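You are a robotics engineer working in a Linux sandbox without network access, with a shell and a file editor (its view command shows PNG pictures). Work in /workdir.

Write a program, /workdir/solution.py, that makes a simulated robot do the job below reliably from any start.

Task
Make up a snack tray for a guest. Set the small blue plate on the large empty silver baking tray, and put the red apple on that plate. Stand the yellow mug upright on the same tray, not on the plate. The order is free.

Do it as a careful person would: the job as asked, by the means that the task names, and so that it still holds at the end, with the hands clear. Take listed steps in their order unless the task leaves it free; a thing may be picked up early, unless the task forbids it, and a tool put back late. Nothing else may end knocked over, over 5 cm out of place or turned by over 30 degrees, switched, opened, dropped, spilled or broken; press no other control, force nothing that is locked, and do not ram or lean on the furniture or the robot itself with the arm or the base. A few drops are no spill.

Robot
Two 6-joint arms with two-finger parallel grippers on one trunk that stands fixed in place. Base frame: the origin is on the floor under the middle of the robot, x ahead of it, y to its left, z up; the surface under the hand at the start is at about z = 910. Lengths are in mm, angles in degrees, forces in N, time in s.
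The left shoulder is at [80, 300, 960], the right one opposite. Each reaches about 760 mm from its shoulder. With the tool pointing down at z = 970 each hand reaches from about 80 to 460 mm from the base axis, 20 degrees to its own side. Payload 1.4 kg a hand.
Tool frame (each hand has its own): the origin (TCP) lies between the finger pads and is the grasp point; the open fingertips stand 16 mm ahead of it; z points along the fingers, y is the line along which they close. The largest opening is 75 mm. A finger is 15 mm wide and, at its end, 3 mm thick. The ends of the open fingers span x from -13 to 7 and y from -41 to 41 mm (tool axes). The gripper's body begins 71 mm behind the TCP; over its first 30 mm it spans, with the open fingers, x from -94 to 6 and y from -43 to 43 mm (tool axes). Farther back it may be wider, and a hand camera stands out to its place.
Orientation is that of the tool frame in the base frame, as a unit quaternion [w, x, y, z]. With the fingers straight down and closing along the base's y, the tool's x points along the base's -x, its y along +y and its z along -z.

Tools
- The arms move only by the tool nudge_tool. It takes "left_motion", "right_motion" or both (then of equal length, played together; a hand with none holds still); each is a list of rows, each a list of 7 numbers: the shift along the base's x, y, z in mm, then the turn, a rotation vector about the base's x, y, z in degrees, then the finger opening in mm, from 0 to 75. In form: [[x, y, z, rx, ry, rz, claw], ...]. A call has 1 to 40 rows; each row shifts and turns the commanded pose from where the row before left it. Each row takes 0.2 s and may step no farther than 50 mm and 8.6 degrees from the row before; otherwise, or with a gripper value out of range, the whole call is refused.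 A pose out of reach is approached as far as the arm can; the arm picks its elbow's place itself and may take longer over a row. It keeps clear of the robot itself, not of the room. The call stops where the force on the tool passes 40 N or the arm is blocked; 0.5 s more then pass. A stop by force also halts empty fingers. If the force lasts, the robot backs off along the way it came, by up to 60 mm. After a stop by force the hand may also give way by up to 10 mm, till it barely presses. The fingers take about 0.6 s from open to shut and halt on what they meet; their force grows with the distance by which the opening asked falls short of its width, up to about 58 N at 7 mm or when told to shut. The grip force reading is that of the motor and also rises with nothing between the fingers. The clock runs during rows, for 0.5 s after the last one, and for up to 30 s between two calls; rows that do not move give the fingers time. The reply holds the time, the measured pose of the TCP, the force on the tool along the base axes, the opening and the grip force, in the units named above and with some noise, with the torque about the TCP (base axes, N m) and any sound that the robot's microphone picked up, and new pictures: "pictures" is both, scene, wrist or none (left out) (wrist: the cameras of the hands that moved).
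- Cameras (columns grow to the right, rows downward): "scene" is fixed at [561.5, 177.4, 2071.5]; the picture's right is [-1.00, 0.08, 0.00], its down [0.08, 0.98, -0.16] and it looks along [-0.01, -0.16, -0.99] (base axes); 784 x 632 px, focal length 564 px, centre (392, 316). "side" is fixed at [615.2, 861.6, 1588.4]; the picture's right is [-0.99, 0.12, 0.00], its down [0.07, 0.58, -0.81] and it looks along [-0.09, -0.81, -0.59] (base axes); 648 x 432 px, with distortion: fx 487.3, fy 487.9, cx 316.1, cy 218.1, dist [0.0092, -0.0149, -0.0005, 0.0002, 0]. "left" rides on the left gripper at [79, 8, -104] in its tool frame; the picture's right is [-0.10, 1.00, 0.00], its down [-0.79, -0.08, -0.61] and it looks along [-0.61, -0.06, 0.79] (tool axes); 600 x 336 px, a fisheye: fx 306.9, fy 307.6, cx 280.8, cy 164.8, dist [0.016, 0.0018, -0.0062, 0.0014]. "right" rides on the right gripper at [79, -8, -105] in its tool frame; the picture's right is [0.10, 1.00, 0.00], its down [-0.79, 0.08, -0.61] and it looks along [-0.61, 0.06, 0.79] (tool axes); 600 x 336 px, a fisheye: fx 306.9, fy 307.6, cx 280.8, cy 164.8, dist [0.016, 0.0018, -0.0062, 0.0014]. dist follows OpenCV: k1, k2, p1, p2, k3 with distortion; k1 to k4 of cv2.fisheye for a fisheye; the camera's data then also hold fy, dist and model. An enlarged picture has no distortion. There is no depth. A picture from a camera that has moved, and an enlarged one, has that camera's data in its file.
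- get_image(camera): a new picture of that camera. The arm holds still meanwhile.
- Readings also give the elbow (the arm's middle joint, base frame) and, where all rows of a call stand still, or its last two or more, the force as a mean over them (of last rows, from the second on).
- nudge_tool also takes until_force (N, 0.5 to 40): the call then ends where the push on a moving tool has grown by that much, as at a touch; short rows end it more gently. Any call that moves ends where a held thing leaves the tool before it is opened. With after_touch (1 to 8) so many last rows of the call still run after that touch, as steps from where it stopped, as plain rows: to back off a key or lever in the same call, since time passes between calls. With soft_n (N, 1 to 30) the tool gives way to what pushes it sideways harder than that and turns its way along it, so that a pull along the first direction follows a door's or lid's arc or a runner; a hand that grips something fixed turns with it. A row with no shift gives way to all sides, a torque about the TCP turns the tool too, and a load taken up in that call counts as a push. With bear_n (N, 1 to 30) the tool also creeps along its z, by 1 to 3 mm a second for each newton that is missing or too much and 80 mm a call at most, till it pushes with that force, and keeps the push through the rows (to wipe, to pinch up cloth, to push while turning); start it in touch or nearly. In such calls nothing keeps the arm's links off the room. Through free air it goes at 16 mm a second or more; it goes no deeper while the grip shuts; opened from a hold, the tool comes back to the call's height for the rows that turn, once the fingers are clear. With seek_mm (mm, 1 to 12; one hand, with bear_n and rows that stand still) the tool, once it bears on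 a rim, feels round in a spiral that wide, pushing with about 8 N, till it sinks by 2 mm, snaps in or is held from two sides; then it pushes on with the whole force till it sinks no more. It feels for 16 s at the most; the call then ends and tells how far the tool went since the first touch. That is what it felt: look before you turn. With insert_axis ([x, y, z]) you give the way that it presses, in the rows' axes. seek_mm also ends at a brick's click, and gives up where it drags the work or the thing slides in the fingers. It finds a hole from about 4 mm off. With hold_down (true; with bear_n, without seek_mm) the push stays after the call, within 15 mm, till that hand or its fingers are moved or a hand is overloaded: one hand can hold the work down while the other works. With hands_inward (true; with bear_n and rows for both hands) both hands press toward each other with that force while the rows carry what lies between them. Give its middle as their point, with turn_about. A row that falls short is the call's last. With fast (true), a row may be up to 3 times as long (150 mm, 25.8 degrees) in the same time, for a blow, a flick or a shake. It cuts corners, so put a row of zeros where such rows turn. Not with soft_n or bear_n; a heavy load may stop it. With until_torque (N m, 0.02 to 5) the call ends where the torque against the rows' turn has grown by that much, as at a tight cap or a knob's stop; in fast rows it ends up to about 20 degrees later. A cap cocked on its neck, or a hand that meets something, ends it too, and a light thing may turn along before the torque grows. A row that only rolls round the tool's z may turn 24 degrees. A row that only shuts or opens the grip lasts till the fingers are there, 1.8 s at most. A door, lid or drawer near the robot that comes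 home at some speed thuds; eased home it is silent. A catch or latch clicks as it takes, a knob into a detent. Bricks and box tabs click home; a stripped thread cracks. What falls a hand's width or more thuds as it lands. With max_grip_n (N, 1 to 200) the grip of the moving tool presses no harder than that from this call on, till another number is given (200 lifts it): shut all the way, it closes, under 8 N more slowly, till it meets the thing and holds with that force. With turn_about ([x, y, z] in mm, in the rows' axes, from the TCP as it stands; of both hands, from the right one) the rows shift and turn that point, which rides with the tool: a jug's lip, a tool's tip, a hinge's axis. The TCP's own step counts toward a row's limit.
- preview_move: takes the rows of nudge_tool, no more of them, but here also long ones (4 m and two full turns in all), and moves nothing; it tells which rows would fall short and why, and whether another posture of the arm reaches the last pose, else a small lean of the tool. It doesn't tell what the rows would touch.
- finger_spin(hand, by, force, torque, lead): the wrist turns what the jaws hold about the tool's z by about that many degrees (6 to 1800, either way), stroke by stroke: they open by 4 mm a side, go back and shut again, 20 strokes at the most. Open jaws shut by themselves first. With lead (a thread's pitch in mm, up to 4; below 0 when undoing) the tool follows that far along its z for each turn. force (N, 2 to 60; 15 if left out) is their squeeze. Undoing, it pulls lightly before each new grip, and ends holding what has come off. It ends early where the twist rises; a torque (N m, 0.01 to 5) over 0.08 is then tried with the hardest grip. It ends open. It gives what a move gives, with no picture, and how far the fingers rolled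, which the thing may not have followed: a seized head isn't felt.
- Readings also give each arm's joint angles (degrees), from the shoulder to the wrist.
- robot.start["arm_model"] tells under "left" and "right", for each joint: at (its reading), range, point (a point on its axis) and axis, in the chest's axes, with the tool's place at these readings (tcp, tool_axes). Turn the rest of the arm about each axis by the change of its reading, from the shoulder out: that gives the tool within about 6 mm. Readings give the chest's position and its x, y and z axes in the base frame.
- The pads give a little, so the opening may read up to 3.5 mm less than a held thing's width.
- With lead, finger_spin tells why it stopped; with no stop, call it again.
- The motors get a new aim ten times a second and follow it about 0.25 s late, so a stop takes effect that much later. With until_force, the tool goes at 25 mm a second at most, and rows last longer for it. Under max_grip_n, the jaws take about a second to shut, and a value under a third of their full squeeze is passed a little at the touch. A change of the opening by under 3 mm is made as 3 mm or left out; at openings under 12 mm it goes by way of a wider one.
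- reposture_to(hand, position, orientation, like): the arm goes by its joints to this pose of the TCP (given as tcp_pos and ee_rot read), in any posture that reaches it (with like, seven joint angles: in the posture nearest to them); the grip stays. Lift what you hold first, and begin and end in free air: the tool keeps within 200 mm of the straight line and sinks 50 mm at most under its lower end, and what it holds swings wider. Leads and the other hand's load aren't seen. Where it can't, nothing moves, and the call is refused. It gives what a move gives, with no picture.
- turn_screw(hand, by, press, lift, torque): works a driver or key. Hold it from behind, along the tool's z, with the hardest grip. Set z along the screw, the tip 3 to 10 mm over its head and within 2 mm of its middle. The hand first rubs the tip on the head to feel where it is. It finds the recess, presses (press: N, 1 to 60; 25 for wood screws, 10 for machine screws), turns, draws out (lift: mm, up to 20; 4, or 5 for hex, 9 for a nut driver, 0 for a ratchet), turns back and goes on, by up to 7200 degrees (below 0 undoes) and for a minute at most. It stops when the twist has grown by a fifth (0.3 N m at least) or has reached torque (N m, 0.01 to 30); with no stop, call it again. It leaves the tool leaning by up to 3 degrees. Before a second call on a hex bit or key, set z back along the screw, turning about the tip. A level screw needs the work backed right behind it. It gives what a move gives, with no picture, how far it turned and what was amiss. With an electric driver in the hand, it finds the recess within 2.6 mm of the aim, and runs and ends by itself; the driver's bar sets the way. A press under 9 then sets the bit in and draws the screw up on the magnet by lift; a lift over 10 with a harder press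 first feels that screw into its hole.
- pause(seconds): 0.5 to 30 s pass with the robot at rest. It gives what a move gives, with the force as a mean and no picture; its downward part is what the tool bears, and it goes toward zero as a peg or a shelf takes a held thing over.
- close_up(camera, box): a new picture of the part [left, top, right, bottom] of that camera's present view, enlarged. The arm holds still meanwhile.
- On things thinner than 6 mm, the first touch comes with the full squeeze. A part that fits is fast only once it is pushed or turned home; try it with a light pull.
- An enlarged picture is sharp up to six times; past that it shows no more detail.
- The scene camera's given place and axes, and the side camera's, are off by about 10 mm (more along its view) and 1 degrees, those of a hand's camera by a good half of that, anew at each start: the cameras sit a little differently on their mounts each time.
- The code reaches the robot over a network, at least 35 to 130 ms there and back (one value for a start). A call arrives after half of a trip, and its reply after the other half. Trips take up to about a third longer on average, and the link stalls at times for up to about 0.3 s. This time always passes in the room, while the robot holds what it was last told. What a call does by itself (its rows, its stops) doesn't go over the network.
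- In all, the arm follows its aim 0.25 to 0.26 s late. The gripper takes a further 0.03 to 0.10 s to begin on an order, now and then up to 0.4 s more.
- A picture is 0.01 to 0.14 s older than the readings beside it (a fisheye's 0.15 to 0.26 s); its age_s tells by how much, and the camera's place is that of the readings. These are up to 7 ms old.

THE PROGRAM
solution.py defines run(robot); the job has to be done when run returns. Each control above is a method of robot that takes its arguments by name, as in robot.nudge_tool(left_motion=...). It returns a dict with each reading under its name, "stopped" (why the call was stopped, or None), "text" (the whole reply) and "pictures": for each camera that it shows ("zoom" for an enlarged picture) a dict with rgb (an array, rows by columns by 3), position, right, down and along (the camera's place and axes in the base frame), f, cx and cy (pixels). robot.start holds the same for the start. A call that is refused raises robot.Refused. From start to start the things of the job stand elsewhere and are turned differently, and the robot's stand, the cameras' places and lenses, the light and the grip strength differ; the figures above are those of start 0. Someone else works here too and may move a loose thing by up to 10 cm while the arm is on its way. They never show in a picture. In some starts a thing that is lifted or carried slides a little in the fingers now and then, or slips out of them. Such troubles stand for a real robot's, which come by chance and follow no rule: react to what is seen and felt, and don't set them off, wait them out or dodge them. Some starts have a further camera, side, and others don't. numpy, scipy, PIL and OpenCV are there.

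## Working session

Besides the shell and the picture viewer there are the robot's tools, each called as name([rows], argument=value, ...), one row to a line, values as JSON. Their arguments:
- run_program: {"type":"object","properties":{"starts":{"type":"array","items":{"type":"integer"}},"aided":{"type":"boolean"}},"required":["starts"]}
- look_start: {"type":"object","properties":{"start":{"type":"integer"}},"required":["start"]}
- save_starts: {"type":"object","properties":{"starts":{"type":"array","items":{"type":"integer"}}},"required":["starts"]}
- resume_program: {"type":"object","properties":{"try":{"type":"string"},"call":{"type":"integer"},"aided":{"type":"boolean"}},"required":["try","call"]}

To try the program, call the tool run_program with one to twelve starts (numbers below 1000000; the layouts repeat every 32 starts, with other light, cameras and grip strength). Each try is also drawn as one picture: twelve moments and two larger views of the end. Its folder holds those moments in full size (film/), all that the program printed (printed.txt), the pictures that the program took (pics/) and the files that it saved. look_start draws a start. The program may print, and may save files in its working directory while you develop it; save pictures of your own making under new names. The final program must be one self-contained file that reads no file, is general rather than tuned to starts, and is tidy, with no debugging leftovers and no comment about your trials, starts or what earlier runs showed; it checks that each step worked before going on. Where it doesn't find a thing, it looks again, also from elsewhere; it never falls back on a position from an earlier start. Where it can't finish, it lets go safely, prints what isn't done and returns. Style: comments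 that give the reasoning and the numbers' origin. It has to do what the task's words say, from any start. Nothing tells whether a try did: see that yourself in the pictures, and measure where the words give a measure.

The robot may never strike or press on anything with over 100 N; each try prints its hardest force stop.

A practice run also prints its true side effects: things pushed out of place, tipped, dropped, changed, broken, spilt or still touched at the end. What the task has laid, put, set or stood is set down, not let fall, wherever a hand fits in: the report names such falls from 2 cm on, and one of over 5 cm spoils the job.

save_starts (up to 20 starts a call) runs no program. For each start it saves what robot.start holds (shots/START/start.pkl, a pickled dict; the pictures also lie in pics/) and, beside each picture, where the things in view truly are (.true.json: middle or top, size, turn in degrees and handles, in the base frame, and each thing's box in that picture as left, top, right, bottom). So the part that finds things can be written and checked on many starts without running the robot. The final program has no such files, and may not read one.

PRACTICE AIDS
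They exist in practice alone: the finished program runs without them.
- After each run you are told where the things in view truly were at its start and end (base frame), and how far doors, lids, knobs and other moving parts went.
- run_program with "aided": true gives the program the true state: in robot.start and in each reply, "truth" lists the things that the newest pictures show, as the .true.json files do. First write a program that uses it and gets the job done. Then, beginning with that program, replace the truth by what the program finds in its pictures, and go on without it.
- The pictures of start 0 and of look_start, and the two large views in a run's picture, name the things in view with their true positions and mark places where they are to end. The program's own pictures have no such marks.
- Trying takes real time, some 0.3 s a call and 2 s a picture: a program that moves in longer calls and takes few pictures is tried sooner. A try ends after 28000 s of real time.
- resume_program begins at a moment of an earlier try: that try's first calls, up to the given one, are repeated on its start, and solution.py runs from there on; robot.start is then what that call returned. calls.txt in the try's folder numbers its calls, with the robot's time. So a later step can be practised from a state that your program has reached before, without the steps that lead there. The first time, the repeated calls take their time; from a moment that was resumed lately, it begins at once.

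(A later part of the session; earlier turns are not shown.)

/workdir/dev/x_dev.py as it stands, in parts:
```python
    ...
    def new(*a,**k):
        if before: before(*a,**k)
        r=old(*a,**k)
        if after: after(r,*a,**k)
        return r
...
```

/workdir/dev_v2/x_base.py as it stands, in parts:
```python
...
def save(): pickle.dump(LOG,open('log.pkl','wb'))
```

View /tmp/m478.png

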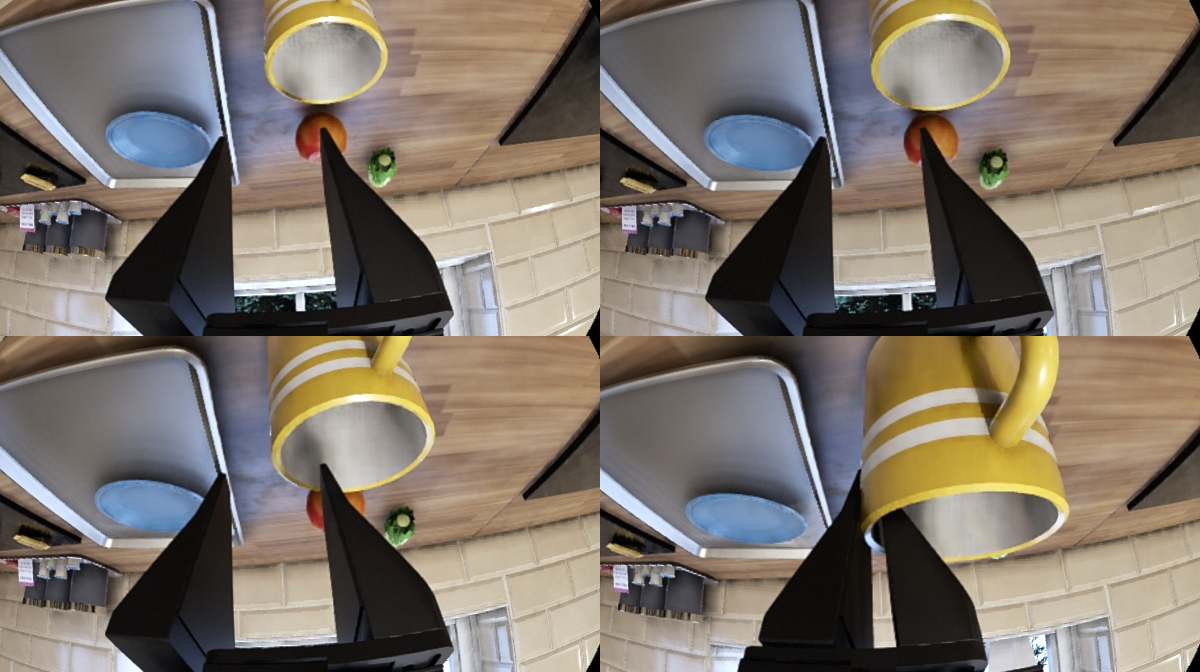

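View /workdir/runs/047_start478/pics/094_scene.png

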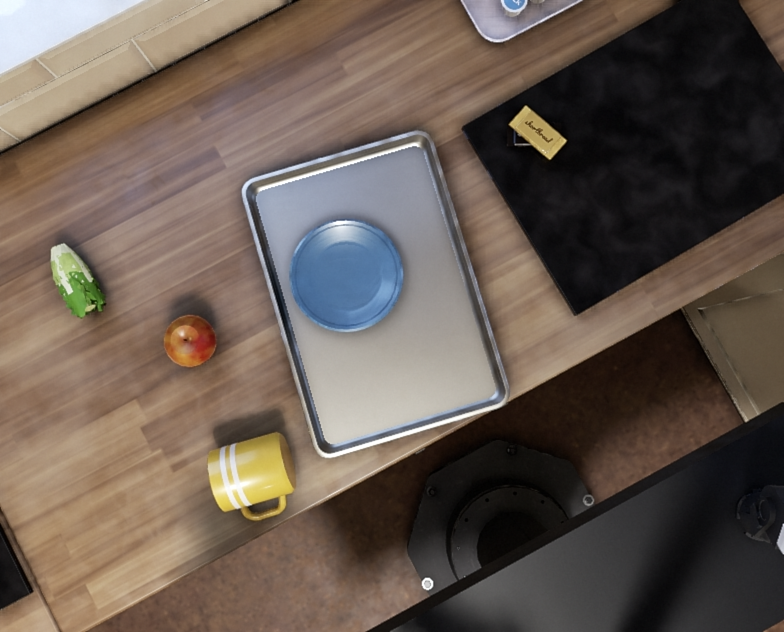

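run_program(starts=[486,487,488,491,492,494,496,497,498,499,500,501])

```text
start 486: the program ran to its end; ended at 204 s after 138 calls; force stops 0; side effects: none; picture: runs/048_start486/film.png
truly, at the start (base frame, mm): small plate middle [479.0, -501.0, 934.0], turned 8.0 degrees; baking tray middle [538.0, 1.0, 919.0], turned 2.0 degrees; eating apple middle [688.0, 198.0, 940.0], turned -167.0 degrees; mug middle [392.0, 253.0, 956.0], turned -22.0 degrees; granite worktop saver middle [530.0, -450.0, 917.0], turned -178.0 degrees; wrapped biscuit middle [613.0, -318.0, 937.0], turned -160.0 degrees; wrapped biscuit middle [615.0, -315.0, 928.0], turned -120.0 degrees; lettuce heart middle [728.0, 320.0, 933.0], turned -180.0 degrees
truly, at the end (base frame, mm): small plate middle [588.0, 11.0, 924.0], turned 65.0 degrees; baking tray middle [538.0, 1.0, 919.0], turned 2.0 degrees; eating apple middle [592.0, 13.0, 949.0], turned 174.0 degrees; mug middle [435.0, 35.0, 960.0], turned -46.0 degrees; granite worktop saver middle [530.0, -450.0, 917.0], turned -178.0 degrees; wrapped biscuit middle [613.0, -318.0, 937.0], turned -160.0 degrees; wrapped biscuit middle [615.0, -315.0, 928.0], turned -120.0 degrees
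The snack tray is made up.

start 487: the program ran to its end; ended at 201 s after 147 calls; force stops 0; side effects: none; picture: runs/048_start487/film.png
truly, at the start (base frame, mm): small plate middle [509.0, -349.0, 934.0], turned -64.0 degrees; baking tray middle [520.0, 65.0, 919.0], turned 12.0 degrees; eating apple middle [642.0, 406.0, 940.0], turned -149.0 degrees; mug middle [513.0, 437.0, 956.0], turned 143.0 degrees; granite worktop saver middle [580.0, -350.0, 917.0], turned -178.0 degrees; crockery cupboard left door middle [394.0, 312.0, 498.0], turned to 0.0 degrees (shut 0.0, open 100.0); sink cupboard left door middle [132.0, -562.0, 498.0], turned to 0.0 degrees (shut 0.0, open 84.0)
truly, at the end (base frame, mm): small plate middle [577.0, 70.0, 924.0], turned -23.0 degrees; baking tray middle [520.0, 65.0, 919.0], turned 12.0 degrees; eating apple middle [589.0, 65.0, 949.0], turned 169.0 degrees; mug middle [427.0, 44.0, 960.0], turned 101.0 degrees; granite worktop saver middle [580.0, -350.0, 917.0], turned -178.0 degrees
truly, parts that move: crockery cupboard left door turns from 0 (shut) to 100 (open) degrees: 0 at the start, 0 to 0 on the way, 0 at the end; sink cupboard left door turns from 0 (shut) to 84 (open) degrees: 0 at the start, 0 to 0 on the way, 0 at the end
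The snack tray is made up.

start 488: the program ran to its end; ended at 202 s after 133 calls; force stops 0; side effects: none; picture: runs/048_start488/film.png
truly, at the start (base frame, mm): small plate middle [499.0, -373.0, 934.0], turned -134.0 degrees; baking tray middle [574.0, 77.0, 919.0], turned 165.0 degrees; eating apple middle [679.0, 328.0, 940.0], turned -127.0 degrees; mug middle [485.0, 386.0, 956.0], turned -80.0 degrees; granite worktop saver middle [530.0, -350.0, 917.0], turned -178.0 degrees; teapot lid middle [578.0, -745.0, 1037.0], turned -180.0 degrees; lettuce heart middle [728.0, 420.0, 933.0], turned -180.0 degrees
truly, at the end (base frame, mm): small plate middle [601.0, 96.0, 924.0], turned -89.0 degrees; baking tray middle [574.0, 77.0, 919.0], turned 165.0 degrees; eating apple middle [606.0, 89.0, 949.0], turned -169.0 degrees; mug middle [446.0, 48.0, 960.0], turned -125.0 degrees; granite worktop saver middle [530.0, -350.0, 917.0], turned -178.0 degrees; wrapped biscuit middle [613.0, -218.0, 937.0], turned -160.0 degrees
The snack tray is made up.

start 491: the program ran to its end; ended at 229 s after 149 calls; force stops 0; side effects: none; picture: runs/048_start491/film.png
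truly, at the start (base frame, mm): small plate middle [543.0, -421.0, 934.0], turned 26.0 degrees; baking tray middle [595.0, 27.0, 919.0], turned 17.0 degrees; eating apple middle [671.0, 269.0, 940.0], turned 10.0 degrees; mug middle [468.0, 435.0, 956.0], turned 177.0 degrees; granite worktop saver middle [580.0, -400.0, 917.0], turned -178.0 degrees; crockery cupboard left door middle [394.0, 262.0, 498.0], turned to 0.0 degrees (shut 0.0, open 100.0); sink cupboard left door middle [132.0, -612.0, 498.0], turned to 0.0 degrees (shut 0.0, open 84.0)
truly, at the end (base frame, mm): small plate middle [630.0, 60.0, 924.0], turned 72.0 degrees; baking tray middle [595.0, 27.0, 919.0], turned 17.0 degrees; eating apple middle [638.0, 53.0, 949.0], turned 26.0 degrees; mug middle [463.0, 42.0, 960.0], turned 154.0 degrees; granite worktop saver middle [580.0, -400.0, 917.0], turned -178.0 degrees
truly, parts that move: crockery cupboard left door turns from 0 (shut) to 100 (open) degrees: 0 at the start, 0 to 0 on the way, 0 at the end; sink cupboard left door turns from 0 (shut) to 84 (open) degrees: 0 at the start, 0 to 0 on the way, 0 at the end; pan cupboard drawer slides from 0 (shut) to 400 (open) mm: 0 at the start, 0 to 0 on the way, 0 at the end
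Looking again: the apple is not seen where it was
The snack tray is made up.

start 492: the program ran to its end; ended at 203 s after 140 calls; force stops 0; side effects: none; picture: runs/048_start492/film.png
truly, at the start (base frame, mm): small plate middle [529.0, -363.0, 934.0], turned 81.0 degrees; baking tray middle [629.0, 81.0, 919.0], turned 9.0 degrees; eating apple middle [617.0, 411.0, 940.0], turned 145.0 degrees; mug middle [472.0, 463.0, 956.0], turned 133.0 degrees; granite worktop saver middle [530.0, -350.0, 917.0], turned -178.0 degrees; teapot lid middle [578.0, -745.0, 1037.0], turned -180.0 degrees; lettuce heart middle [728.0, 420.0, 933.0], turned -180.0 degrees
truly, at the end (base frame, mm): small plate middle [651.0, 107.0, 924.0], turned 108.0 degrees; baking tray middle [629.0, 81.0, 919.0], turned 9.0 degrees; eating apple middle [646.0, 112.0, 949.0], turned 108.0 degrees; mug middle [518.0, 51.0, 960.0], turned 83.0 degrees; granite worktop saver middle [530.0, -350.0, 917.0], turned -178.0 degrees
The snack tray is made up.

start 494: the program ran to its end; ended at 211 s after 138 calls; force stops 0; side effects: none; picture: runs/048_start494/film.png
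truly, at the start (base frame, mm): small plate middle [535.0, -430.0, 934.0], turned -37.0 degrees; baking tray middle [681.0, 1.0, 919.0], turned -170.0 degrees; eating apple middle [627.0, 387.0, 940.0], turned -26.0 degrees; mug middle [542.0, 274.0, 956.0], turned -173.0 degrees; granite worktop saver middle [580.0, -400.0, 917.0], turned -178.0 degrees; crockery cupboard left door middle [394.0, 262.0, 498.0], turned to 0.0 degrees (shut 0.0, open 100.0); sink cupboard left door middle [132.0, -612.0, 498.0], turned to 0.0 degrees (shut 0.0, open 84.0)
truly, at the end (base frame, mm): small plate middle [598.0, -31.0, 924.0], turned 30.0 degrees; baking tray middle [681.0, 1.0, 919.0], turned -170.0 degrees; eating apple middle [606.0, -39.0, 949.0], turned -81.0 degrees; mug middle [694.0, 62.0, 960.0], turned 118.0 degrees; granite worktop saver middle [580.0, -400.0, 917.0], turned -178.0 degrees
truly, parts that move: crockery cupboard left door turns from 0 (shut) to 100 (open) degrees: 0 at the start, 0 to 0 on the way, 0 at the end; sink cupboard left door turns from 0 (shut) to 84 (open) degrees: 0 at the start, 0 to 0 on the way, 0 at the end
The snack tray is made up.

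start 496: the program ran to its end; ended at 222 s after 140 calls; force stops 0; side effects: mug tipped; picture: runs/048_start496/film.png
truly, at the start (base frame, mm): small plate middle [490.0, -401.0, 934.0], turned -5.0 degrees; baking tray middle [596.0, -121.0, 919.0], turned -178.0 degrees; eating apple middle [731.0, 139.0, 940.0], turned -58.0 degrees; mug middle [433.0, 325.0, 956.0], turned 134.0 degrees; granite worktop saver middle [580.0, -500.0, 917.0], turned -178.0 degrees; crockery cupboard left door middle [394.0, 162.0, 498.0], turned to 0.0 degrees (shut 0.0, open 100.0); sink cupboard left door middle [132.0, -712.0, 498.0], turned to 0.0 degrees (shut 0.0, open 84.0); wrapped biscuit middle [663.0, -368.0, 937.0], turned -160.0 degrees; wrapped biscuit middle [665.0, -365.0, 928.0], turned -120.0 degrees
truly, at the end (base frame, mm): small plate middle [623.0, -115.0, 924.0], turned 31.0 degrees; baking tray middle [600.0, -140.0, 919.0], turned -173.0 degrees; eating apple middle [619.0, -119.0, 949.0], turned -74.0 degrees; mug middle [212.0, 94.0, 75.0], turned 96.0 degrees; granite worktop saver middle [580.0, -500.0, 917.0], turned -178.0 degrees
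truly, parts that move: crockery cupboard left door turns from 0 (shut) to 100 (open) degrees: 0 at the start, 0 to 0 on the way, 0 at the end; sink cupboard left door turns from 0 (shut) to 84 (open) degrees: 0 at the start, 0 to 0 on the way, 0 at the end; crockery cupboard right door turns from 0 (shut) to 88 (open) degrees: 0 at the start, 0 to 0 on the way, 0 at the end
Looking again: the left arm stopped: stopped in row 11 (left hand): the held thing left the tool; the commanded pose is now the measured one
Not done: the mug does not stand on the tray.

start 497: the program ran to its end; ended at 269 s after 161 calls; force stops 0; side effects: none; picture: runs/048_start497/film.png
truly, at the start (base frame, mm): small plate middle [520.0, -451.0, 934.0], turned 153.0 degrees; baking tray middle [523.0, 9.0, 919.0], turned 14.0 degrees; eating apple middle [674.0, 268.0, 940.0], turned 143.0 degrees; mug middle [551.0, 408.0, 956.0], turned 27.0 degrees; granite worktop saver middle [580.0, -400.0, 917.0], turned -178.0 degrees; crockery cupboard left door middle [394.0, 262.0, 498.0], turned to 0.0 degrees (shut 0.0, open 100.0); sink cupboard left door middle [132.0, -612.0, 498.0], turned to 0.0 degrees (shut 0.0, open 84.0)
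truly, at the end (base frame, mm): small plate middle [576.0, 57.0, 924.0], turned -97.0 degrees; baking tray middle [525.0, 10.0, 919.0], turned 13.0 degrees; eating apple middle [557.0, 61.0, 949.0], turned 48.0 degrees; mug middle [441.0, 26.0, 960.0], turned -28.0 degrees; granite worktop saver middle [580.0, -400.0, 917.0], turned -178.0 degrees
truly, parts that move: crockery cupboard left door turns from 0 (shut) to 100 (open) degrees: 0 at the start, 0 to 0 on the way, 0 at the end; sink cupboard left door turns from 0 (shut) to 84 (open) degrees: 0 at the start, 0 to 0 on the way, 0 at the end
Looking again: the left arm stopped: stopped in row 10 (left hand): the held thing left the tool; the commanded pose is now the measured one
The snack tray is made up.

start 498: the program ran to its end; ended at 201 s after 141 calls; force stops 0; side effects: none; picture: runs/048_start498/film.png
truly, at the start (base frame, mm): small plate middle [581.0, -424.0, 934.0], turned 100.0 degrees; baking tray middle [561.0, 30.0, 919.0], turned -178.0 degrees; eating apple middle [667.0, 324.0, 940.0], turned 79.0 degrees; mug middle [530.0, 364.0, 956.0], turned 161.0 degrees; granite worktop saver middle [580.0, -400.0, 917.0], turned -178.0 degrees; wrapped biscuit middle [663.0, -268.0, 937.0], turned -160.0 degrees; wrapped biscuit middle [665.0, -265.0, 928.0], turned -120.0 degrees; crockery cupboard left door middle [394.0, 262.0, 498.0], turned to 0.0 degrees (shut 0.0, open 100.0); crockery cupboard right door middle [394.0, -254.0, 498.0], turned to 0.0 degrees (shut 0.0, open 88.0)
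truly, at the end (base frame, mm): small plate middle [594.0, 53.0, 924.0], turned 133.0 degrees; baking tray middle [561.0, 30.0, 919.0], turned -178.0 degrees; eating apple middle [598.0, 55.0, 949.0], turned 45.0 degrees; mug middle [446.0, 20.0, 960.0], turned 116.0 degrees; granite worktop saver middle [580.0, -400.0, 917.0], turned -178.0 degrees
truly, parts that move: crockery cupboard left door turns from 0 (shut) to 100 (open) degrees: 0 at the start, 0 to 0 on the way, 0 at the end; crockery cupboard right door turns from 0 (shut) to 88 (open) degrees: 0 at the start, 0 to 0 on the way, 0 at the end
The snack tray is made up.

start 499: the program ran to its end; ended at 256 s after 158 calls; force stops 0; side effects: none; picture: runs/048_start499/film.png
truly, at the start (base frame, mm): small plate middle [467.0, -462.0, 934.0], turned -20.0 degrees; baking tray middle [634.0, -18.0, 919.0], turned -179.0 degrees; eating apple middle [560.0, 246.0, 940.0], turned 30.0 degrees; mug middle [376.0, 214.0, 956.0], turned 71.0 degrees; granite worktop saver middle [530.0, -450.0, 917.0], turned -178.0 degrees; wrapped biscuit middle [613.0, -318.0, 937.0], turned -160.0 degrees; wrapped biscuit middle [615.0, -315.0, 928.0], turned -120.0 degrees; lettuce heart middle [728.0, 320.0, 933.0], turned -180.0 degrees
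truly, at the end (base frame, mm): small plate middle [647.0, 17.0, 924.0], turned 25.0 degrees; baking tray middle [634.0, -18.0, 919.0], turned -179.0 degrees; eating apple middle [651.0, 19.0, 949.0], turned 16.0 degrees; mug middle [521.0, -14.0, 960.0], turned 47.0 degrees; granite worktop saver middle [530.0, -450.0, 917.0], turned -178.0 degrees; wrapped biscuit middle [613.0, -318.0, 937.0], turned -160.0 degrees; wrapped biscuit middle [615.0, -315.0, 928.0], turned -120.0 degrees
Looking again: the left arm stopped: stopped in row 1 (left hand): the held thing left the tool; the commanded pose is now the measured one
The snack tray is made up.

start 500: the program ran to its end; ended at 214 s after 148 calls; force stops 0; side effects: none; picture: runs/048_start500/film.png
truly, at the start (base frame, mm): small plate middle [514.0, -251.0, 934.0], turned 118.0 degrees; baking tray middle [608.0, 87.0, 919.0], turned 12.0 degrees; eating apple middle [581.0, 346.0, 940.0], turned 120.0 degrees; mug middle [434.0, 456.0, 956.0], turned -105.0 degrees; granite worktop saver middle [580.0, -350.0, 917.0], turned -178.0 degrees; wrapped biscuit middle [663.0, -218.0, 937.0], turned -160.0 degrees; wrapped biscuit middle [665.0, -215.0, 928.0], turned -120.0 degrees; crockery cupboard left door middle [394.0, 312.0, 498.0], turned to 0.0 degrees (shut 0.0, open 100.0); crockery cupboard right door middle [394.0, -204.0, 498.0], turned to 0.0 degrees (shut 0.0, open 88.0)
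truly, at the end (base frame, mm): small plate middle [644.0, 117.0, 924.0], turned 141.0 degrees; baking tray middle [608.0, 87.0, 919.0], turned 12.0 degrees; eating apple middle [652.0, 115.0, 949.0], turned 98.0 degrees; mug middle [483.0, 100.0, 960.0], turned -138.0 degrees; granite worktop saver middle [580.0, -350.0, 917.0], turned -178.0 degrees
truly, parts that move: crockery cupboard left door turns from 0 (shut) to 100 (open) degrees: 0 at the start, 0 to 0 on the way, 0 at the end; crockery cupboard right door turns from 0 (shut) to 88 (open) degrees: 0 at the start, 0 to 0 on the way, 0 at the end
Looking again: the mug is not seen where it was
The snack tray is made up.

start 501: the program ran to its end; ended at 190 s after 137 calls; force stops 0; side effects: none; picture: runs/048_start501/film.png
truly, at the start (base frame, mm): small plate middle [503.0, -393.0, 934.0], turned 64.0 degrees; baking tray middle [479.0, 47.0, 919.0], turned 169.0 degrees; eating apple middle [716.0, 348.0, 940.0], turned -173.0 degrees; mug middle [461.0, 390.0, 956.0], turned -126.0 degrees; granite worktop saver middle [530.0, -350.0, 917.0], turned -178.0 degrees; teapot lid middle [578.0, -745.0, 1037.0], turned -180.0 degrees; teapot middle [572.0, -748.0, 969.0], turned -152.0 degrees; lettuce heart middle [728.0, 420.0, 933.0], turned -180.0 degrees
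truly, at the end (base frame, mm): small plate middle [531.0, 64.0, 924.0], turned 114.0 degrees; baking tray middle [479.0, 47.0, 919.0], turned 170.0 degrees; eating apple middle [537.0, 57.0, 949.0], turned 128.0 degrees; mug middle [364.0, 22.0, 960.0], turned 177.0 degrees; granite worktop saver middle [530.0, -350.0, 917.0], turned -178.0 degrees
The snack tray is made up.
```

View /workdir/runs/048_start496/film.png

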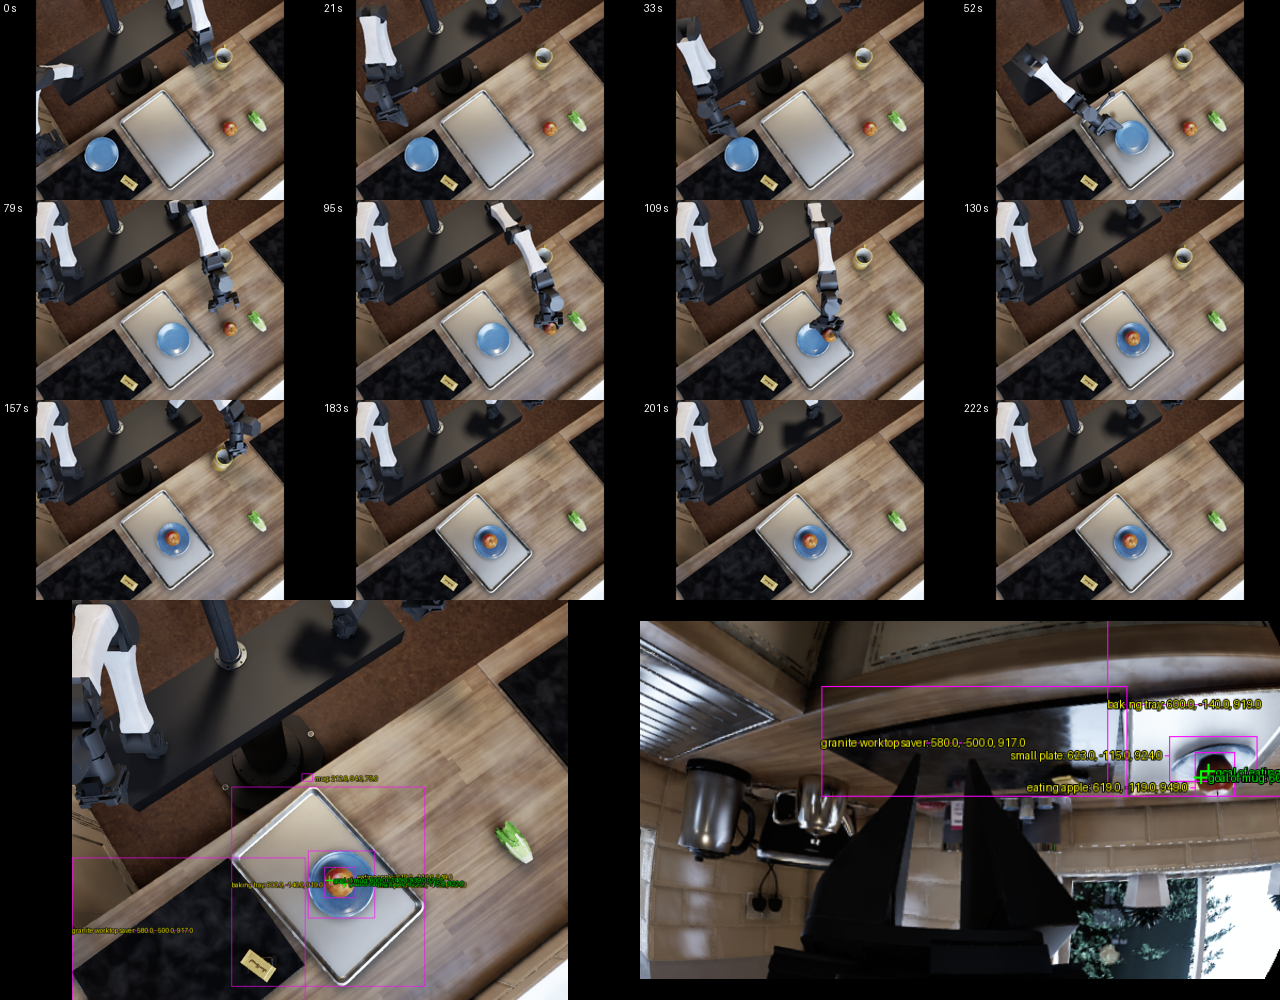

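```bash
cd /workdir; ls runs/048_start496/pics | grep png | tr '\n' ' '; echo; grep -l "left the tool\|slipped" runs/0*/printed.txt | while read f; do echo "== $f"; grep "left the tool\|slipped\|Not done" $f | cut -c1-110; done
```

```text
000_left.png 000_right.png 000_scene.png 000_side.png 002_left.png 004_left.png 007_right.png 009_right.png 011_scene.png 012_zoom.png 015_scene.png 016_right.png 018_right.png 023_right.png 027_right.png 036_right.png 038_right.png 041_right.png 042_scene.png 044_right.png 045_scene.png 060_scene.png 061_zoom.png 064_scene.png 065_left.png 068_left.png 070_left.png 072_left.png 081_left.png 084_left.png 085_scene.png 087_left.png 088_scene.png 090_left.png 091_scene.png 106_scene.png 107_zoom.png 110_scene.png 111_left.png 114_left.png 118_left.png 127_left.png 129_left.png 132_left.png 133_scene.png 139_scene.png 140_side.png 142_scene.png 143_left.png 145_scene.png 146_left.png 148_scene.png 149_left.png 152_scene.png 153_right.png 155_scene.png 156_right.png 158_scene.png 159_right.png 161_zoom.png 
== runs/007_start2/printed.txt
the left arm stopped: stopped in row 1 (left hand): the held thing left the tool; the commanded pose is now th
Not done: mug
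== runs/015_start127/printed.txt
Looking again: the left arm stopped: stopped in row 2 (left hand): the held thing left the tool; the commanded
While backing off: the left arm stopped: stopped in row 1 (left hand): the held thing left the tool; the comma
== runs/016_start137/printed.txt
Looking again: the right arm stopped: stopped in row 2 (right hand): the held thing left the tool; the command
== runs/022_start243/printed.txt
Looking again: the left arm stopped: stopped in row 6 (left hand): the held thing left the tool; the commanded
== runs/022_start280/printed.txt
Looking again: the left arm stopped: stopped in row 9 (left hand): the held thing left the tool; the commanded
== runs/026_start298/printed.txt
Looking again: the left arm stopped: stopped in row 10 (left hand): the held thing left the tool; the commande
Not done: the apple is not on the plate; the mug does not stand on the tray.
== runs/027_start304/printed.txt
Looking again: the left arm stopped: stopped in row 2 (left hand): the held thing left the tool; the commanded
Not done: the apple is not on the plate.
== runs/029_start417/printed.txt
Looking again: the right arm stopped: stopped in row 10 (right hand): the held thing left the tool; the comman
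== runs/029_start424/printed.txt
Looking again: the left arm stopped: stopped in row 1 (left hand): the held thing left the tool; the commanded
== runs/034_start393/printed.txt
Looking again: the left arm stopped: stopped in row 23 (left hand): the held thing left the tool; the commande
== runs/034_start457/printed.txt
Looking again: the left arm stopped: stopped in row 9 (left hand): the held thing left the tool; the commanded
== runs/034_start489/printed.txt
Looking again: the left arm stopped: stopped in row 5 (left hand): the held thing left the tool; the commanded
== runs/035_start432/printed.txt
Looking again: the left arm stopped: stopped in row 12 (left hand): the held thing left the tool; the commande
== runs/039_start46/printed.txt
Looking again: the right arm stopped: stopped in row 10 (right hand): the held thing left the tool; the comman
Not done: the apple is not on the plate.
== runs/039_start6/printed.txt
Looking again: the left arm stopped: stopped in row 5 (left hand): the held thing left the tool; the commanded
Looking again: the left arm stopped: stopped in row 9 (left hand): the held thing left the tool; the commanded
Not done: the apple is not on the plate.
== runs/040_start12/printed.txt
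Looking again: the left arm stopped: stopped in row 1 (left hand): the held thing left the tool; the commanded
Not done: the apple is not on the plate.
== runs/040_start18/printed.txt
Looking again: the right arm stopped: stopped in row 8 (right hand): the held thing left the tool; the command
== runs/041_start12/printed.txt
Looking again: the left arm stopped: stopped in row 5 (left hand): the held thing left the tool; the commanded
Looking again: the left arm stopped: stopped in row 7 (left hand): the held thing left the tool; the commanded
== runs/042_start393/printed.txt
Looking again: the right arm stopped: stopped in row 8 (right hand): the held thing left the tool; the command
== runs/043_start448/printed.txt
Looking again: the left arm stopped: stopped in row 2 (left hand): the held thing left the tool; the commanded
== runs/043_start451/printed.txt
Looking again: the left arm stopped: stopped in row 8 (left hand): the held thing left the tool; the commanded
== runs/046_start472/printed.txt
Looking again: the left arm stopped: stopped in row 5 (left hand): the held thing left the tool; the commanded
== runs/046_start473/printed.txt
Looking again: the right arm stopped: stopped in row 9 (right hand): the held thing left the tool; the command
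== runs/047_start476/printed.txt
Looking again: the left arm stopped: stopped in row 8 (left hand): the held thing left the tool; the commanded
Looking again: the left arm stopped: stopped in row 9 (left hand): the held thing left the tool; the commanded
== runs/047_start478/printed.txt
Looking again: the left arm stopped: stopped in row 10 (left hand): the held thing left the tool; the commande
Not done: the mug does not stand on the tray.
== runs/047_start483/printed.txt
Looking again: the left arm stopped: stopped in row 6 (left hand): the held thing left the tool; the commanded
== runs/048_start496/printed.txt
Looking again: the left arm stopped: stopped in row 11 (left hand): the held thing left the tool; the commande
Not done: the mug does not stand on the tray.
== runs/048_start497/printed.txt
Looking again: the left arm stopped: stopped in row 10 (left hand): the held thing left the tool; the commande
== runs/048_start499/printed.txt
Looking again: the left arm stopped: stopped in row 1 (left hand): the held thing left the tool; the commanded
```

```bash
cd /workdir/runs/048_start496 && python3 - <<'E'
from PIL import Image
names=['118_left','127_left','129_left','132_left']
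ims=[Image.open(f'pics/{n}.png') for n in names]
W=Image.new('RGB',(1200,672+484))
for k,i in enumerate(ims): W.paste(i,((k%2)*600,(k//2)*336))
for k,n in enumerate(['133_scene','139_scene']): W.paste(Image.open(f'pics/{n}.png').resize((600,484)),(k*600,672))
W.save('/tmp/m496.png')
E
for n in 118 127 129 132; do cat pics/${n}_left.json | tr -d '\n ' | cut -c1-300; echo; done; sed -n 98,125p calls.txt; cat /workdir/dev/x_dev.py
```

```text
{"position":[342.0,426.8,1049.6],"right":[0.541,0.8357,0.0943],"down":[0.0381,-0.1364,0.9899],"along":[0.8401,-0.5321,-0.1056],"f":306.9,"cx":280.8,"cy":164.8,"fy":307.6,"dist":[0.016,0.0018,-0.0062,0.0014],"model":"fisheye","age_s":0.253}

{"position":[355.6,417.3,1036.3],"right":[0.5394,0.8369,0.0925],"down":[0.0542,-0.1441,0.9881],"along":[0.8403,-0.528,-0.1231],"f":306.9,"cx":280.8,"cy":164.8,"fy":307.6,"dist":[0.016,0.0018,-0.0062,0.0014],"model":"fisheye","age_s":0.242}

{"position":[375.3,293.3,1049.6],"right":[0.5239,0.8464,0.0966],"down":[0.0543,-0.1464,0.9877],"along":[0.8501,-0.5122,-0.1226],"f":306.9,"cx":280.8,"cy":164.8,"fy":307.6,"dist":[0.016,0.0018,-0.0062,0.0014],"model":"fisheye","age_s":0.246}

{"position":[390.5,160.6,1051.9],"right":[0.5111,0.8551,0.0874],"down":[0.0763,-0.1465,0.9862],"along":[0.8561,-0.4974,-0.1401],"f":306.9,"cx":280.8,"cy":164.8,"fy":307.6,"dist":[0.016,0.0018,-0.0062,0.0014],"model":"fisheye","age_s":0.239}

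98 150.8 s nudge_tool
99 151.6 s nudge_tool
100 152.3 s nudge_tool
101 153.2 s nudge_tool
102 154.8 s nudge_tool
103 155.5 s nudge_tool
104 156.7 s nudge_tool
105 157.8 s nudge_tool
106 159.0 s nudge_tool
107 159.8 s nudge_tool
108 160.5 s nudge_tool
109 163.5 s nudge_tool
110 164.2 s nudge_tool
111 167.2 s nudge_tool
112 167.9 s nudge_tool
113 168.2 s get_image
114 173.5 s nudge_tool
115 174.8 s nudge_tool
116 177.8 s nudge_tool
117 183.2 s nudge_tool
118 183.3 s get_image
119 185.5 s get_image
120 189.9 s nudge_tool
121 190.0 s get_image
122 192.1 s nudge_tool
123 194.3 s nudge_tool
124 194.4 s get_image
125 196.4 s nudge_tool


# ---- development hooks ----
import pickle, time as _time
np.set_printoptions(precision=1, suppress=True, linewidth=170)
LF=open('log.txt','w'); LOG=[]; NV=[0]; TRUTH={}; NOW=[0]
def log(*a): print(f'{NOW[0]:.0f}',*a,file=LF,flush=True)
NAMES={'plate':'small plate','mug':'mug','apple':'eating apple','tray':'baking tray'}
def tr(shape):
    t=TRUTH.get(NAMES[shape.name])
    return '' if not t else f"T{np.array(t['centre'])-(18*heading(t['yaw']) if shape is MUG else 0)} tilt{t['tilt']} yaw{t['yaw']:.0f}"
def snap(view,tag,*fits):
    im=view.rgb[...,::-1].copy()
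    for fit in fits:
        if fit is None: continue
        pts,_=fit.shape.edges(view,fit.foot,fit.R,50)
        if fit.shape is MUG: pts=np.concatenate([pts,[(r,0,h) for r,h in HANDLE]])
        for u in view.project(fit.foot+pts@fit.R.T):
            if np.all(np.abs(u)<5000): cv2.circle(im,tuple(u.round().astype(int).tolist()),1,(0,255,0),-1)
    cv2.imwrite(f'v{NV[0]:02d}_{tag}.jpg',im); NV[0]+=1
def wrapm(cls,name,after=None,before=None):
    old=getattr(cls,name)
    def new(*a,**k):
        if before: before(*a,**k)
        r=old(*a,**k)
        if after: after(r,*a,**k)
        return r
    setattr(cls,name,new)
def _rd(r,arm,reply):
    NOW[0]=reply['time_s']
    for t in reply.get('truth',[]): TRUTH[t['name']]=t
    extra=[l for l in reply['text'].split('\n') if any(w in l for w in ('sound','stopped','reach','heard'))and not l.startswith('truth')]
    if extra: log('   TEXT',extra)
wrapm(Arm,'_read',_rd)
wrapm(Arm,'calibrate',lambda r,a,v: log('cal',a.side,round(r,2),a.mount[0]))
LAST={}
def _look(v,a): LAST['arm']=a
wrapm(Arm,'look',_look)
def _scene(v,job,camera='scene'):
    LAST['scene']=v
    if camera!='scene': log('SIDE VIEW')
wrapm(Job,'overview',_scene)
_locate,_locate_held=locate,locate_held
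def locate(v,exp,*a): return _logged(_locate,v,exp,*a)
def locate_held(v,exp,*a): return _logged(_locate_held,v,exp,*a)
def _logged(f,v,exp,*a):
    r=f(v,exp,*a); arm=LAST['arm']; snap(v,exp.shape.name,r)
    LOG.append(dict(n=NV[0]-1,shape=exp.shape.name,pic=arm.reply['pictures'][arm.side],position=v.position,axes=v.axes,hidden=v.hidden.copy(),p=arm.p,R=arm.R,width=arm.width,opening=arm.opening,foot=exp.foot,footR=exp.R,args=a,truth=dict(TRUTH),res=None if r is None else (r.foot,r.R,r.matched,r.visible)))
    if r is None: log(f' v{NV[0]-1} locate',exp.shape.name,'NONE',tr(exp.shape))
    else: log(f' v{NV[0]-1} locate',exp.shape.name,r.foot,'d',r.foot-exp.foot,'up',r.R[:2,2]*57.3,f'm{r.matched:.2f} v{r.visible:.2f}','tool',arm.R.T@(r.foot+r.R@r.shape.middle-arm.p),f'w{arm.width}',tr(exp.shape))
    return r
def desc(t): return ' '.join([f'tray {t.tray.foot} {bearing(t.tray.R[:,0]):.0f} m{t.tray.matched:.2f}',*[f'| {s.name} {x.foot} m{x.matched:.2f}'+(f' h{bearing(x.R[:,0]):.0f}' if s is MUG else '') for s,x in t.things.items()]])
def _sv(r,job,*a,**k):
    t=job.table; snap(LAST['scene'],'scene',t.tray,*t.things.values())
    log(f'v{NV[0]-1} SURVEY',desc(t),'clutter',len(t.clutter))
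wrapm(Job,'survey',_sv)
def _rf(r,job,*a):
    if desc(job.table)!=LAST['desc']:
        snap(r,'refresh',job.table.tray,*job.table.things.values()); log(f'v{NV[0]-1} CHANGED',desc(job.table))
wrapm(Job,'refresh',_rf,lambda job,*a: LAST.update(desc=desc(job.table)))
wrapm(Job,'agrees',lambda r,job,arm,seen: log('   offset',arm.offset,'' if r else 'DISAGREES'))
wrapm(Job,'take_bearings',lambda r,job,arm,*a: log('   bearings',arm.offset))
def tiltof(R): return np.degrees(np.arccos(-R[2,2])).round()
wrapm(Job,'plan',lambda g,job,arm,th,*a: log('PLAN',arm.side,th.shape.name,'mug_first',job.mug_first,'cost',round(g[0].cost,2),round(g[1],2),'tilt',tiltof(g[0].R),'yaw',round(bearing(g[0].R[:,2])),'y',g[0].R[:,1]))
wrapm(Arm,'settle',lambda r,a,p,R,**k: np.linalg.norm(a.p-p)>3.5 and log('   settle',p,'err',a.p-p,turn_between(R,a.R),'sag',a.sag))
wrapm(Arm,'grip',lambda r,a,o,**k: log('   grip',o,a.width,a.reply[a.side+'_finger_force'],a.p))
DOWN=[]
def _fol(r,a,poses,learn=True):
    if not learn: DOWN.append(round(float(a.p[2]),1))
    elif len(poses)>6: log('   move',len(poses),'to',poses[-1][0],'tilt',tiltof(a.R),'err',a.p-poses[-1][0],'zmax',max(x[0][2] for x in poses).round())
wrapm(Arm,'follow',_fol)
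wrapm(Job,'lower',lambda r,*a: (log('     down',DOWN),DOWN.clear()),lambda job,arm,p,R: log('  LOWER to',p,'tilt',tiltof(R),'yaw',round(bearing(R[:,2]))))
_init=Trouble.__init__
def _ti(self,*a): _init(self,*a); log('TROUBLE',*a)
Trouble.__init__=_ti
_run=run
def run(robot):
    try: _run(robot)
    finally: pickle.dump(LOG,open('log.pkl','wb'))
wrapm(Job,'recover',lambda r,job,arm,shape: log('recovered',tr(shape)),lambda job,arm,shape: log('recover at',arm.p,arm.width,tr(shape)))
_Load=Load.__init__
def _li(self,thing,p,R):
    _Load(self,thing,p,R)
    if thing.shape is APPLE: log('   apple in tool',self.foot+self.axes@APPLE.middle) if LAST.get('picking') and not LAST.get('planning') else None
Load.__init__=_li
wrapm(Job,'pick',lambda *a: LAST.update(picking=False),lambda *a: LAST.update(picking=True))
wrapm(Job,'plan',lambda *a: LAST.update(planning=False),lambda *a: LAST.update(planning=True))
wrapm(Job,'stem',lambda r,job,a: log('   stem',f'{angle_between(UP,r):.0f}/{bearing(r):.0f}',tr(APPLE)))
wrapm(Job,'berth_for_apple',lambda r,job: r is not None and log('   BERTH',r))
def _hold(r,arm,reply):
    t=TRUTH.get('eating apple')
    if getattr(arm,'opening',75)==0 and arm.width>30 and t and 'truth' in reply: log('     hold',arm.width,reply[arm.side+'_finger_force'],arm.R.T@(np.array(t['centre'])-arm.p),t['tilt'],'tooltilt',tiltof(arm.R))
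wrapm(Arm,'_read',_hold)
```

View /tmp/m496.png

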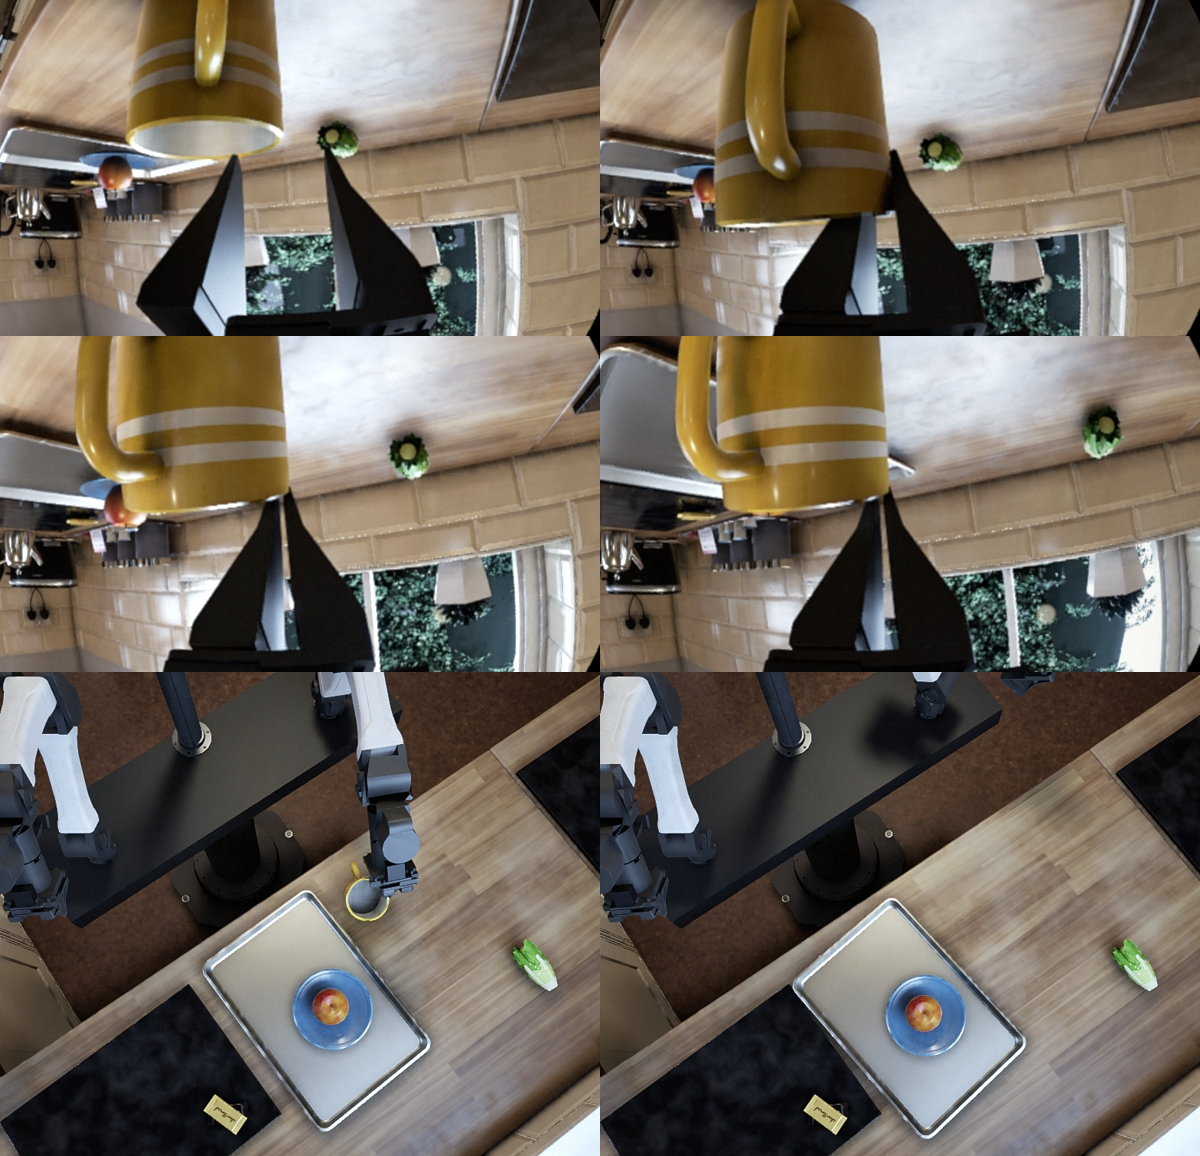

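```bash
cd /workdir && dev/build.sh && cat dev/build.sh && ls dev
```

```text
#!/bin/bash
# build.sh [final]: concatenates the modules; without "final" the dev hooks are appended
cd /workdir
if [ "$1" = final ]; then cat dev/p[0-9]_*.py > solution.py; else cat dev/p[0-9]_*.py dev/x_dev.py > solution.py; fi
python3 -m py_compile solution.py
apple_looks.pkl
build.sh
col.py
dev_v4_build.py
final_v1.py
final_v2.py
final_v3.py
final_v4.py
final_v5.py
final_v6.py
lib.py
manh.py
mont.py
p0_const.py
p1_geom.py
p2_arm.py
p3_motion.py
p4_vision.py
p5_hand.py
p6_plan.py
p7_job.py
summ.py
t_apple.py
t_apple2.py
t_cal.py
t_carry.py
t_carry2.py
t_grip.py
t_held.py
t_heldapple.py
t_kin.py
t_lag.py
t_log.py
t_pic.py
t_plan.py
t_reach.py
t_right.py
t_scene.py
t_stem.py
t_x.py
t_zoom.py
tips.py
tips2.py
x_again.py
x_base.py
x_blind.py
x_dev.py
x_drop.py
x_drop2.py
x_held.py
x_log.py
x_tumble.py
x_tumble1.py
x_window.py
x_zoom.py
```

run_program(starts=[496,478], aided=true)

```text
start 496: the program ran to its end; ended at 204 s after 138 calls; force stops 0; side effects: none; picture: runs/049_start496/film.png
truly, at the start (base frame, mm): small plate middle [490.0, -401.0, 934.0], turned -5.0 degrees; baking tray middle [596.0, -121.0, 919.0], turned -178.0 degrees; eating apple middle [731.0, 139.0, 940.0], turned -58.0 degrees; mug middle [433.0, 325.0, 956.0], turned 134.0 degrees; granite worktop saver middle [580.0, -500.0, 917.0], turned -178.0 degrees; crockery cupboard left door middle [394.0, 162.0, 498.0], turned to 0.0 degrees (shut 0.0, open 100.0); sink cupboard left door middle [132.0, -712.0, 498.0], turned to 0.0 degrees (shut 0.0, open 84.0); wrapped biscuit middle [663.0, -368.0, 937.0], turned -160.0 degrees; wrapped biscuit middle [665.0, -365.0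, 928.0], turned -120.0 degrees
truly, at the end (base frame, mm): small plate middle [633.0, -96.0, 924.0], turned 20.0 degrees; baking tray middle [597.0, -121.0, 919.0], turned -178.0 degrees; eating apple middle [626.0, -99.0, 949.0], turned -76.0 degrees; mug middle [509.0, -87.0, 960.0], turned 36.0 degrees; granite worktop saver middle [580.0, -500.0, 917.0], turned -178.0 degrees
truly, parts that move: crockery cupboard left door turns from 0 (shut) to 100 (open) degrees: 0 at the start, 0 to 0 on the way, 0 at the end; sink cupboard left door turns from 0 (shut) to 84 (open) degrees: 0 at the start, 0 to 0 on the way, 0 at the end
The snack tray is made up.

start 478: the program ran to its end; ended at 253 s after 170 calls; force stops 0; side effects: none; picture: runs/049_start478/film.png
truly, at the start (base frame, mm): small plate middle [520.0, -295.0, 934.0], turned -156.0 degrees; baking tray middle [579.0, 26.0, 919.0], turned -12.0 degrees; eating apple middle [634.0, 269.0, 940.0], turned -34.0 degrees; mug middle [425.0, 279.0, 956.0], turned 160.0 degrees; granite worktop saver middle [580.0, -400.0, 917.0], turned -178.0 degrees; wrapped biscuit middle [663.0, -268.0, 937.0], turned -160.0 degrees; wrapped biscuit middle [665.0, -265.0, 928.0], turned -120.0 degrees; crockery cupboard right door middle [394.0, -254.0, 498.0], turned to 0.0 degrees (shut 0.0, open 88.0); crockery cupboard left door middle [394.0, 262.0, 498.0], turned to 0.0 degrees (shut 0.0, open 100.0)
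truly, at the end (base frame, mm): small plate middle [607.0, 43.0, 924.0], turned -123.0 degrees; baking tray middle [579.0, 26.0, 919.0], turned -12.0 degrees; eating apple middle [618.0, 40.0, 949.0], turned -69.0 degrees; mug middle [453.0, 14.0, 960.0], turned 127.0 degrees; granite worktop saver middle [580.0, -400.0, 917.0], turned -178.0 degrees
truly, parts that move: crockery cupboard right door turns from 0 (shut) to 88 (open) degrees: 0 at the start, 0 to 0 on the way, 0 at the end; crockery cupboard left door turns from 0 (shut) to 100 (open) degrees: 0 at the start, 0 to 0 on the way, 0 at the end
Looking again: the mug is not seen where it was
Looking again: the left arm stopped: stopped in row 2 (left hand): the held thing left the tool; the commanded pose is now the measured one
The snack tray is made up.
```

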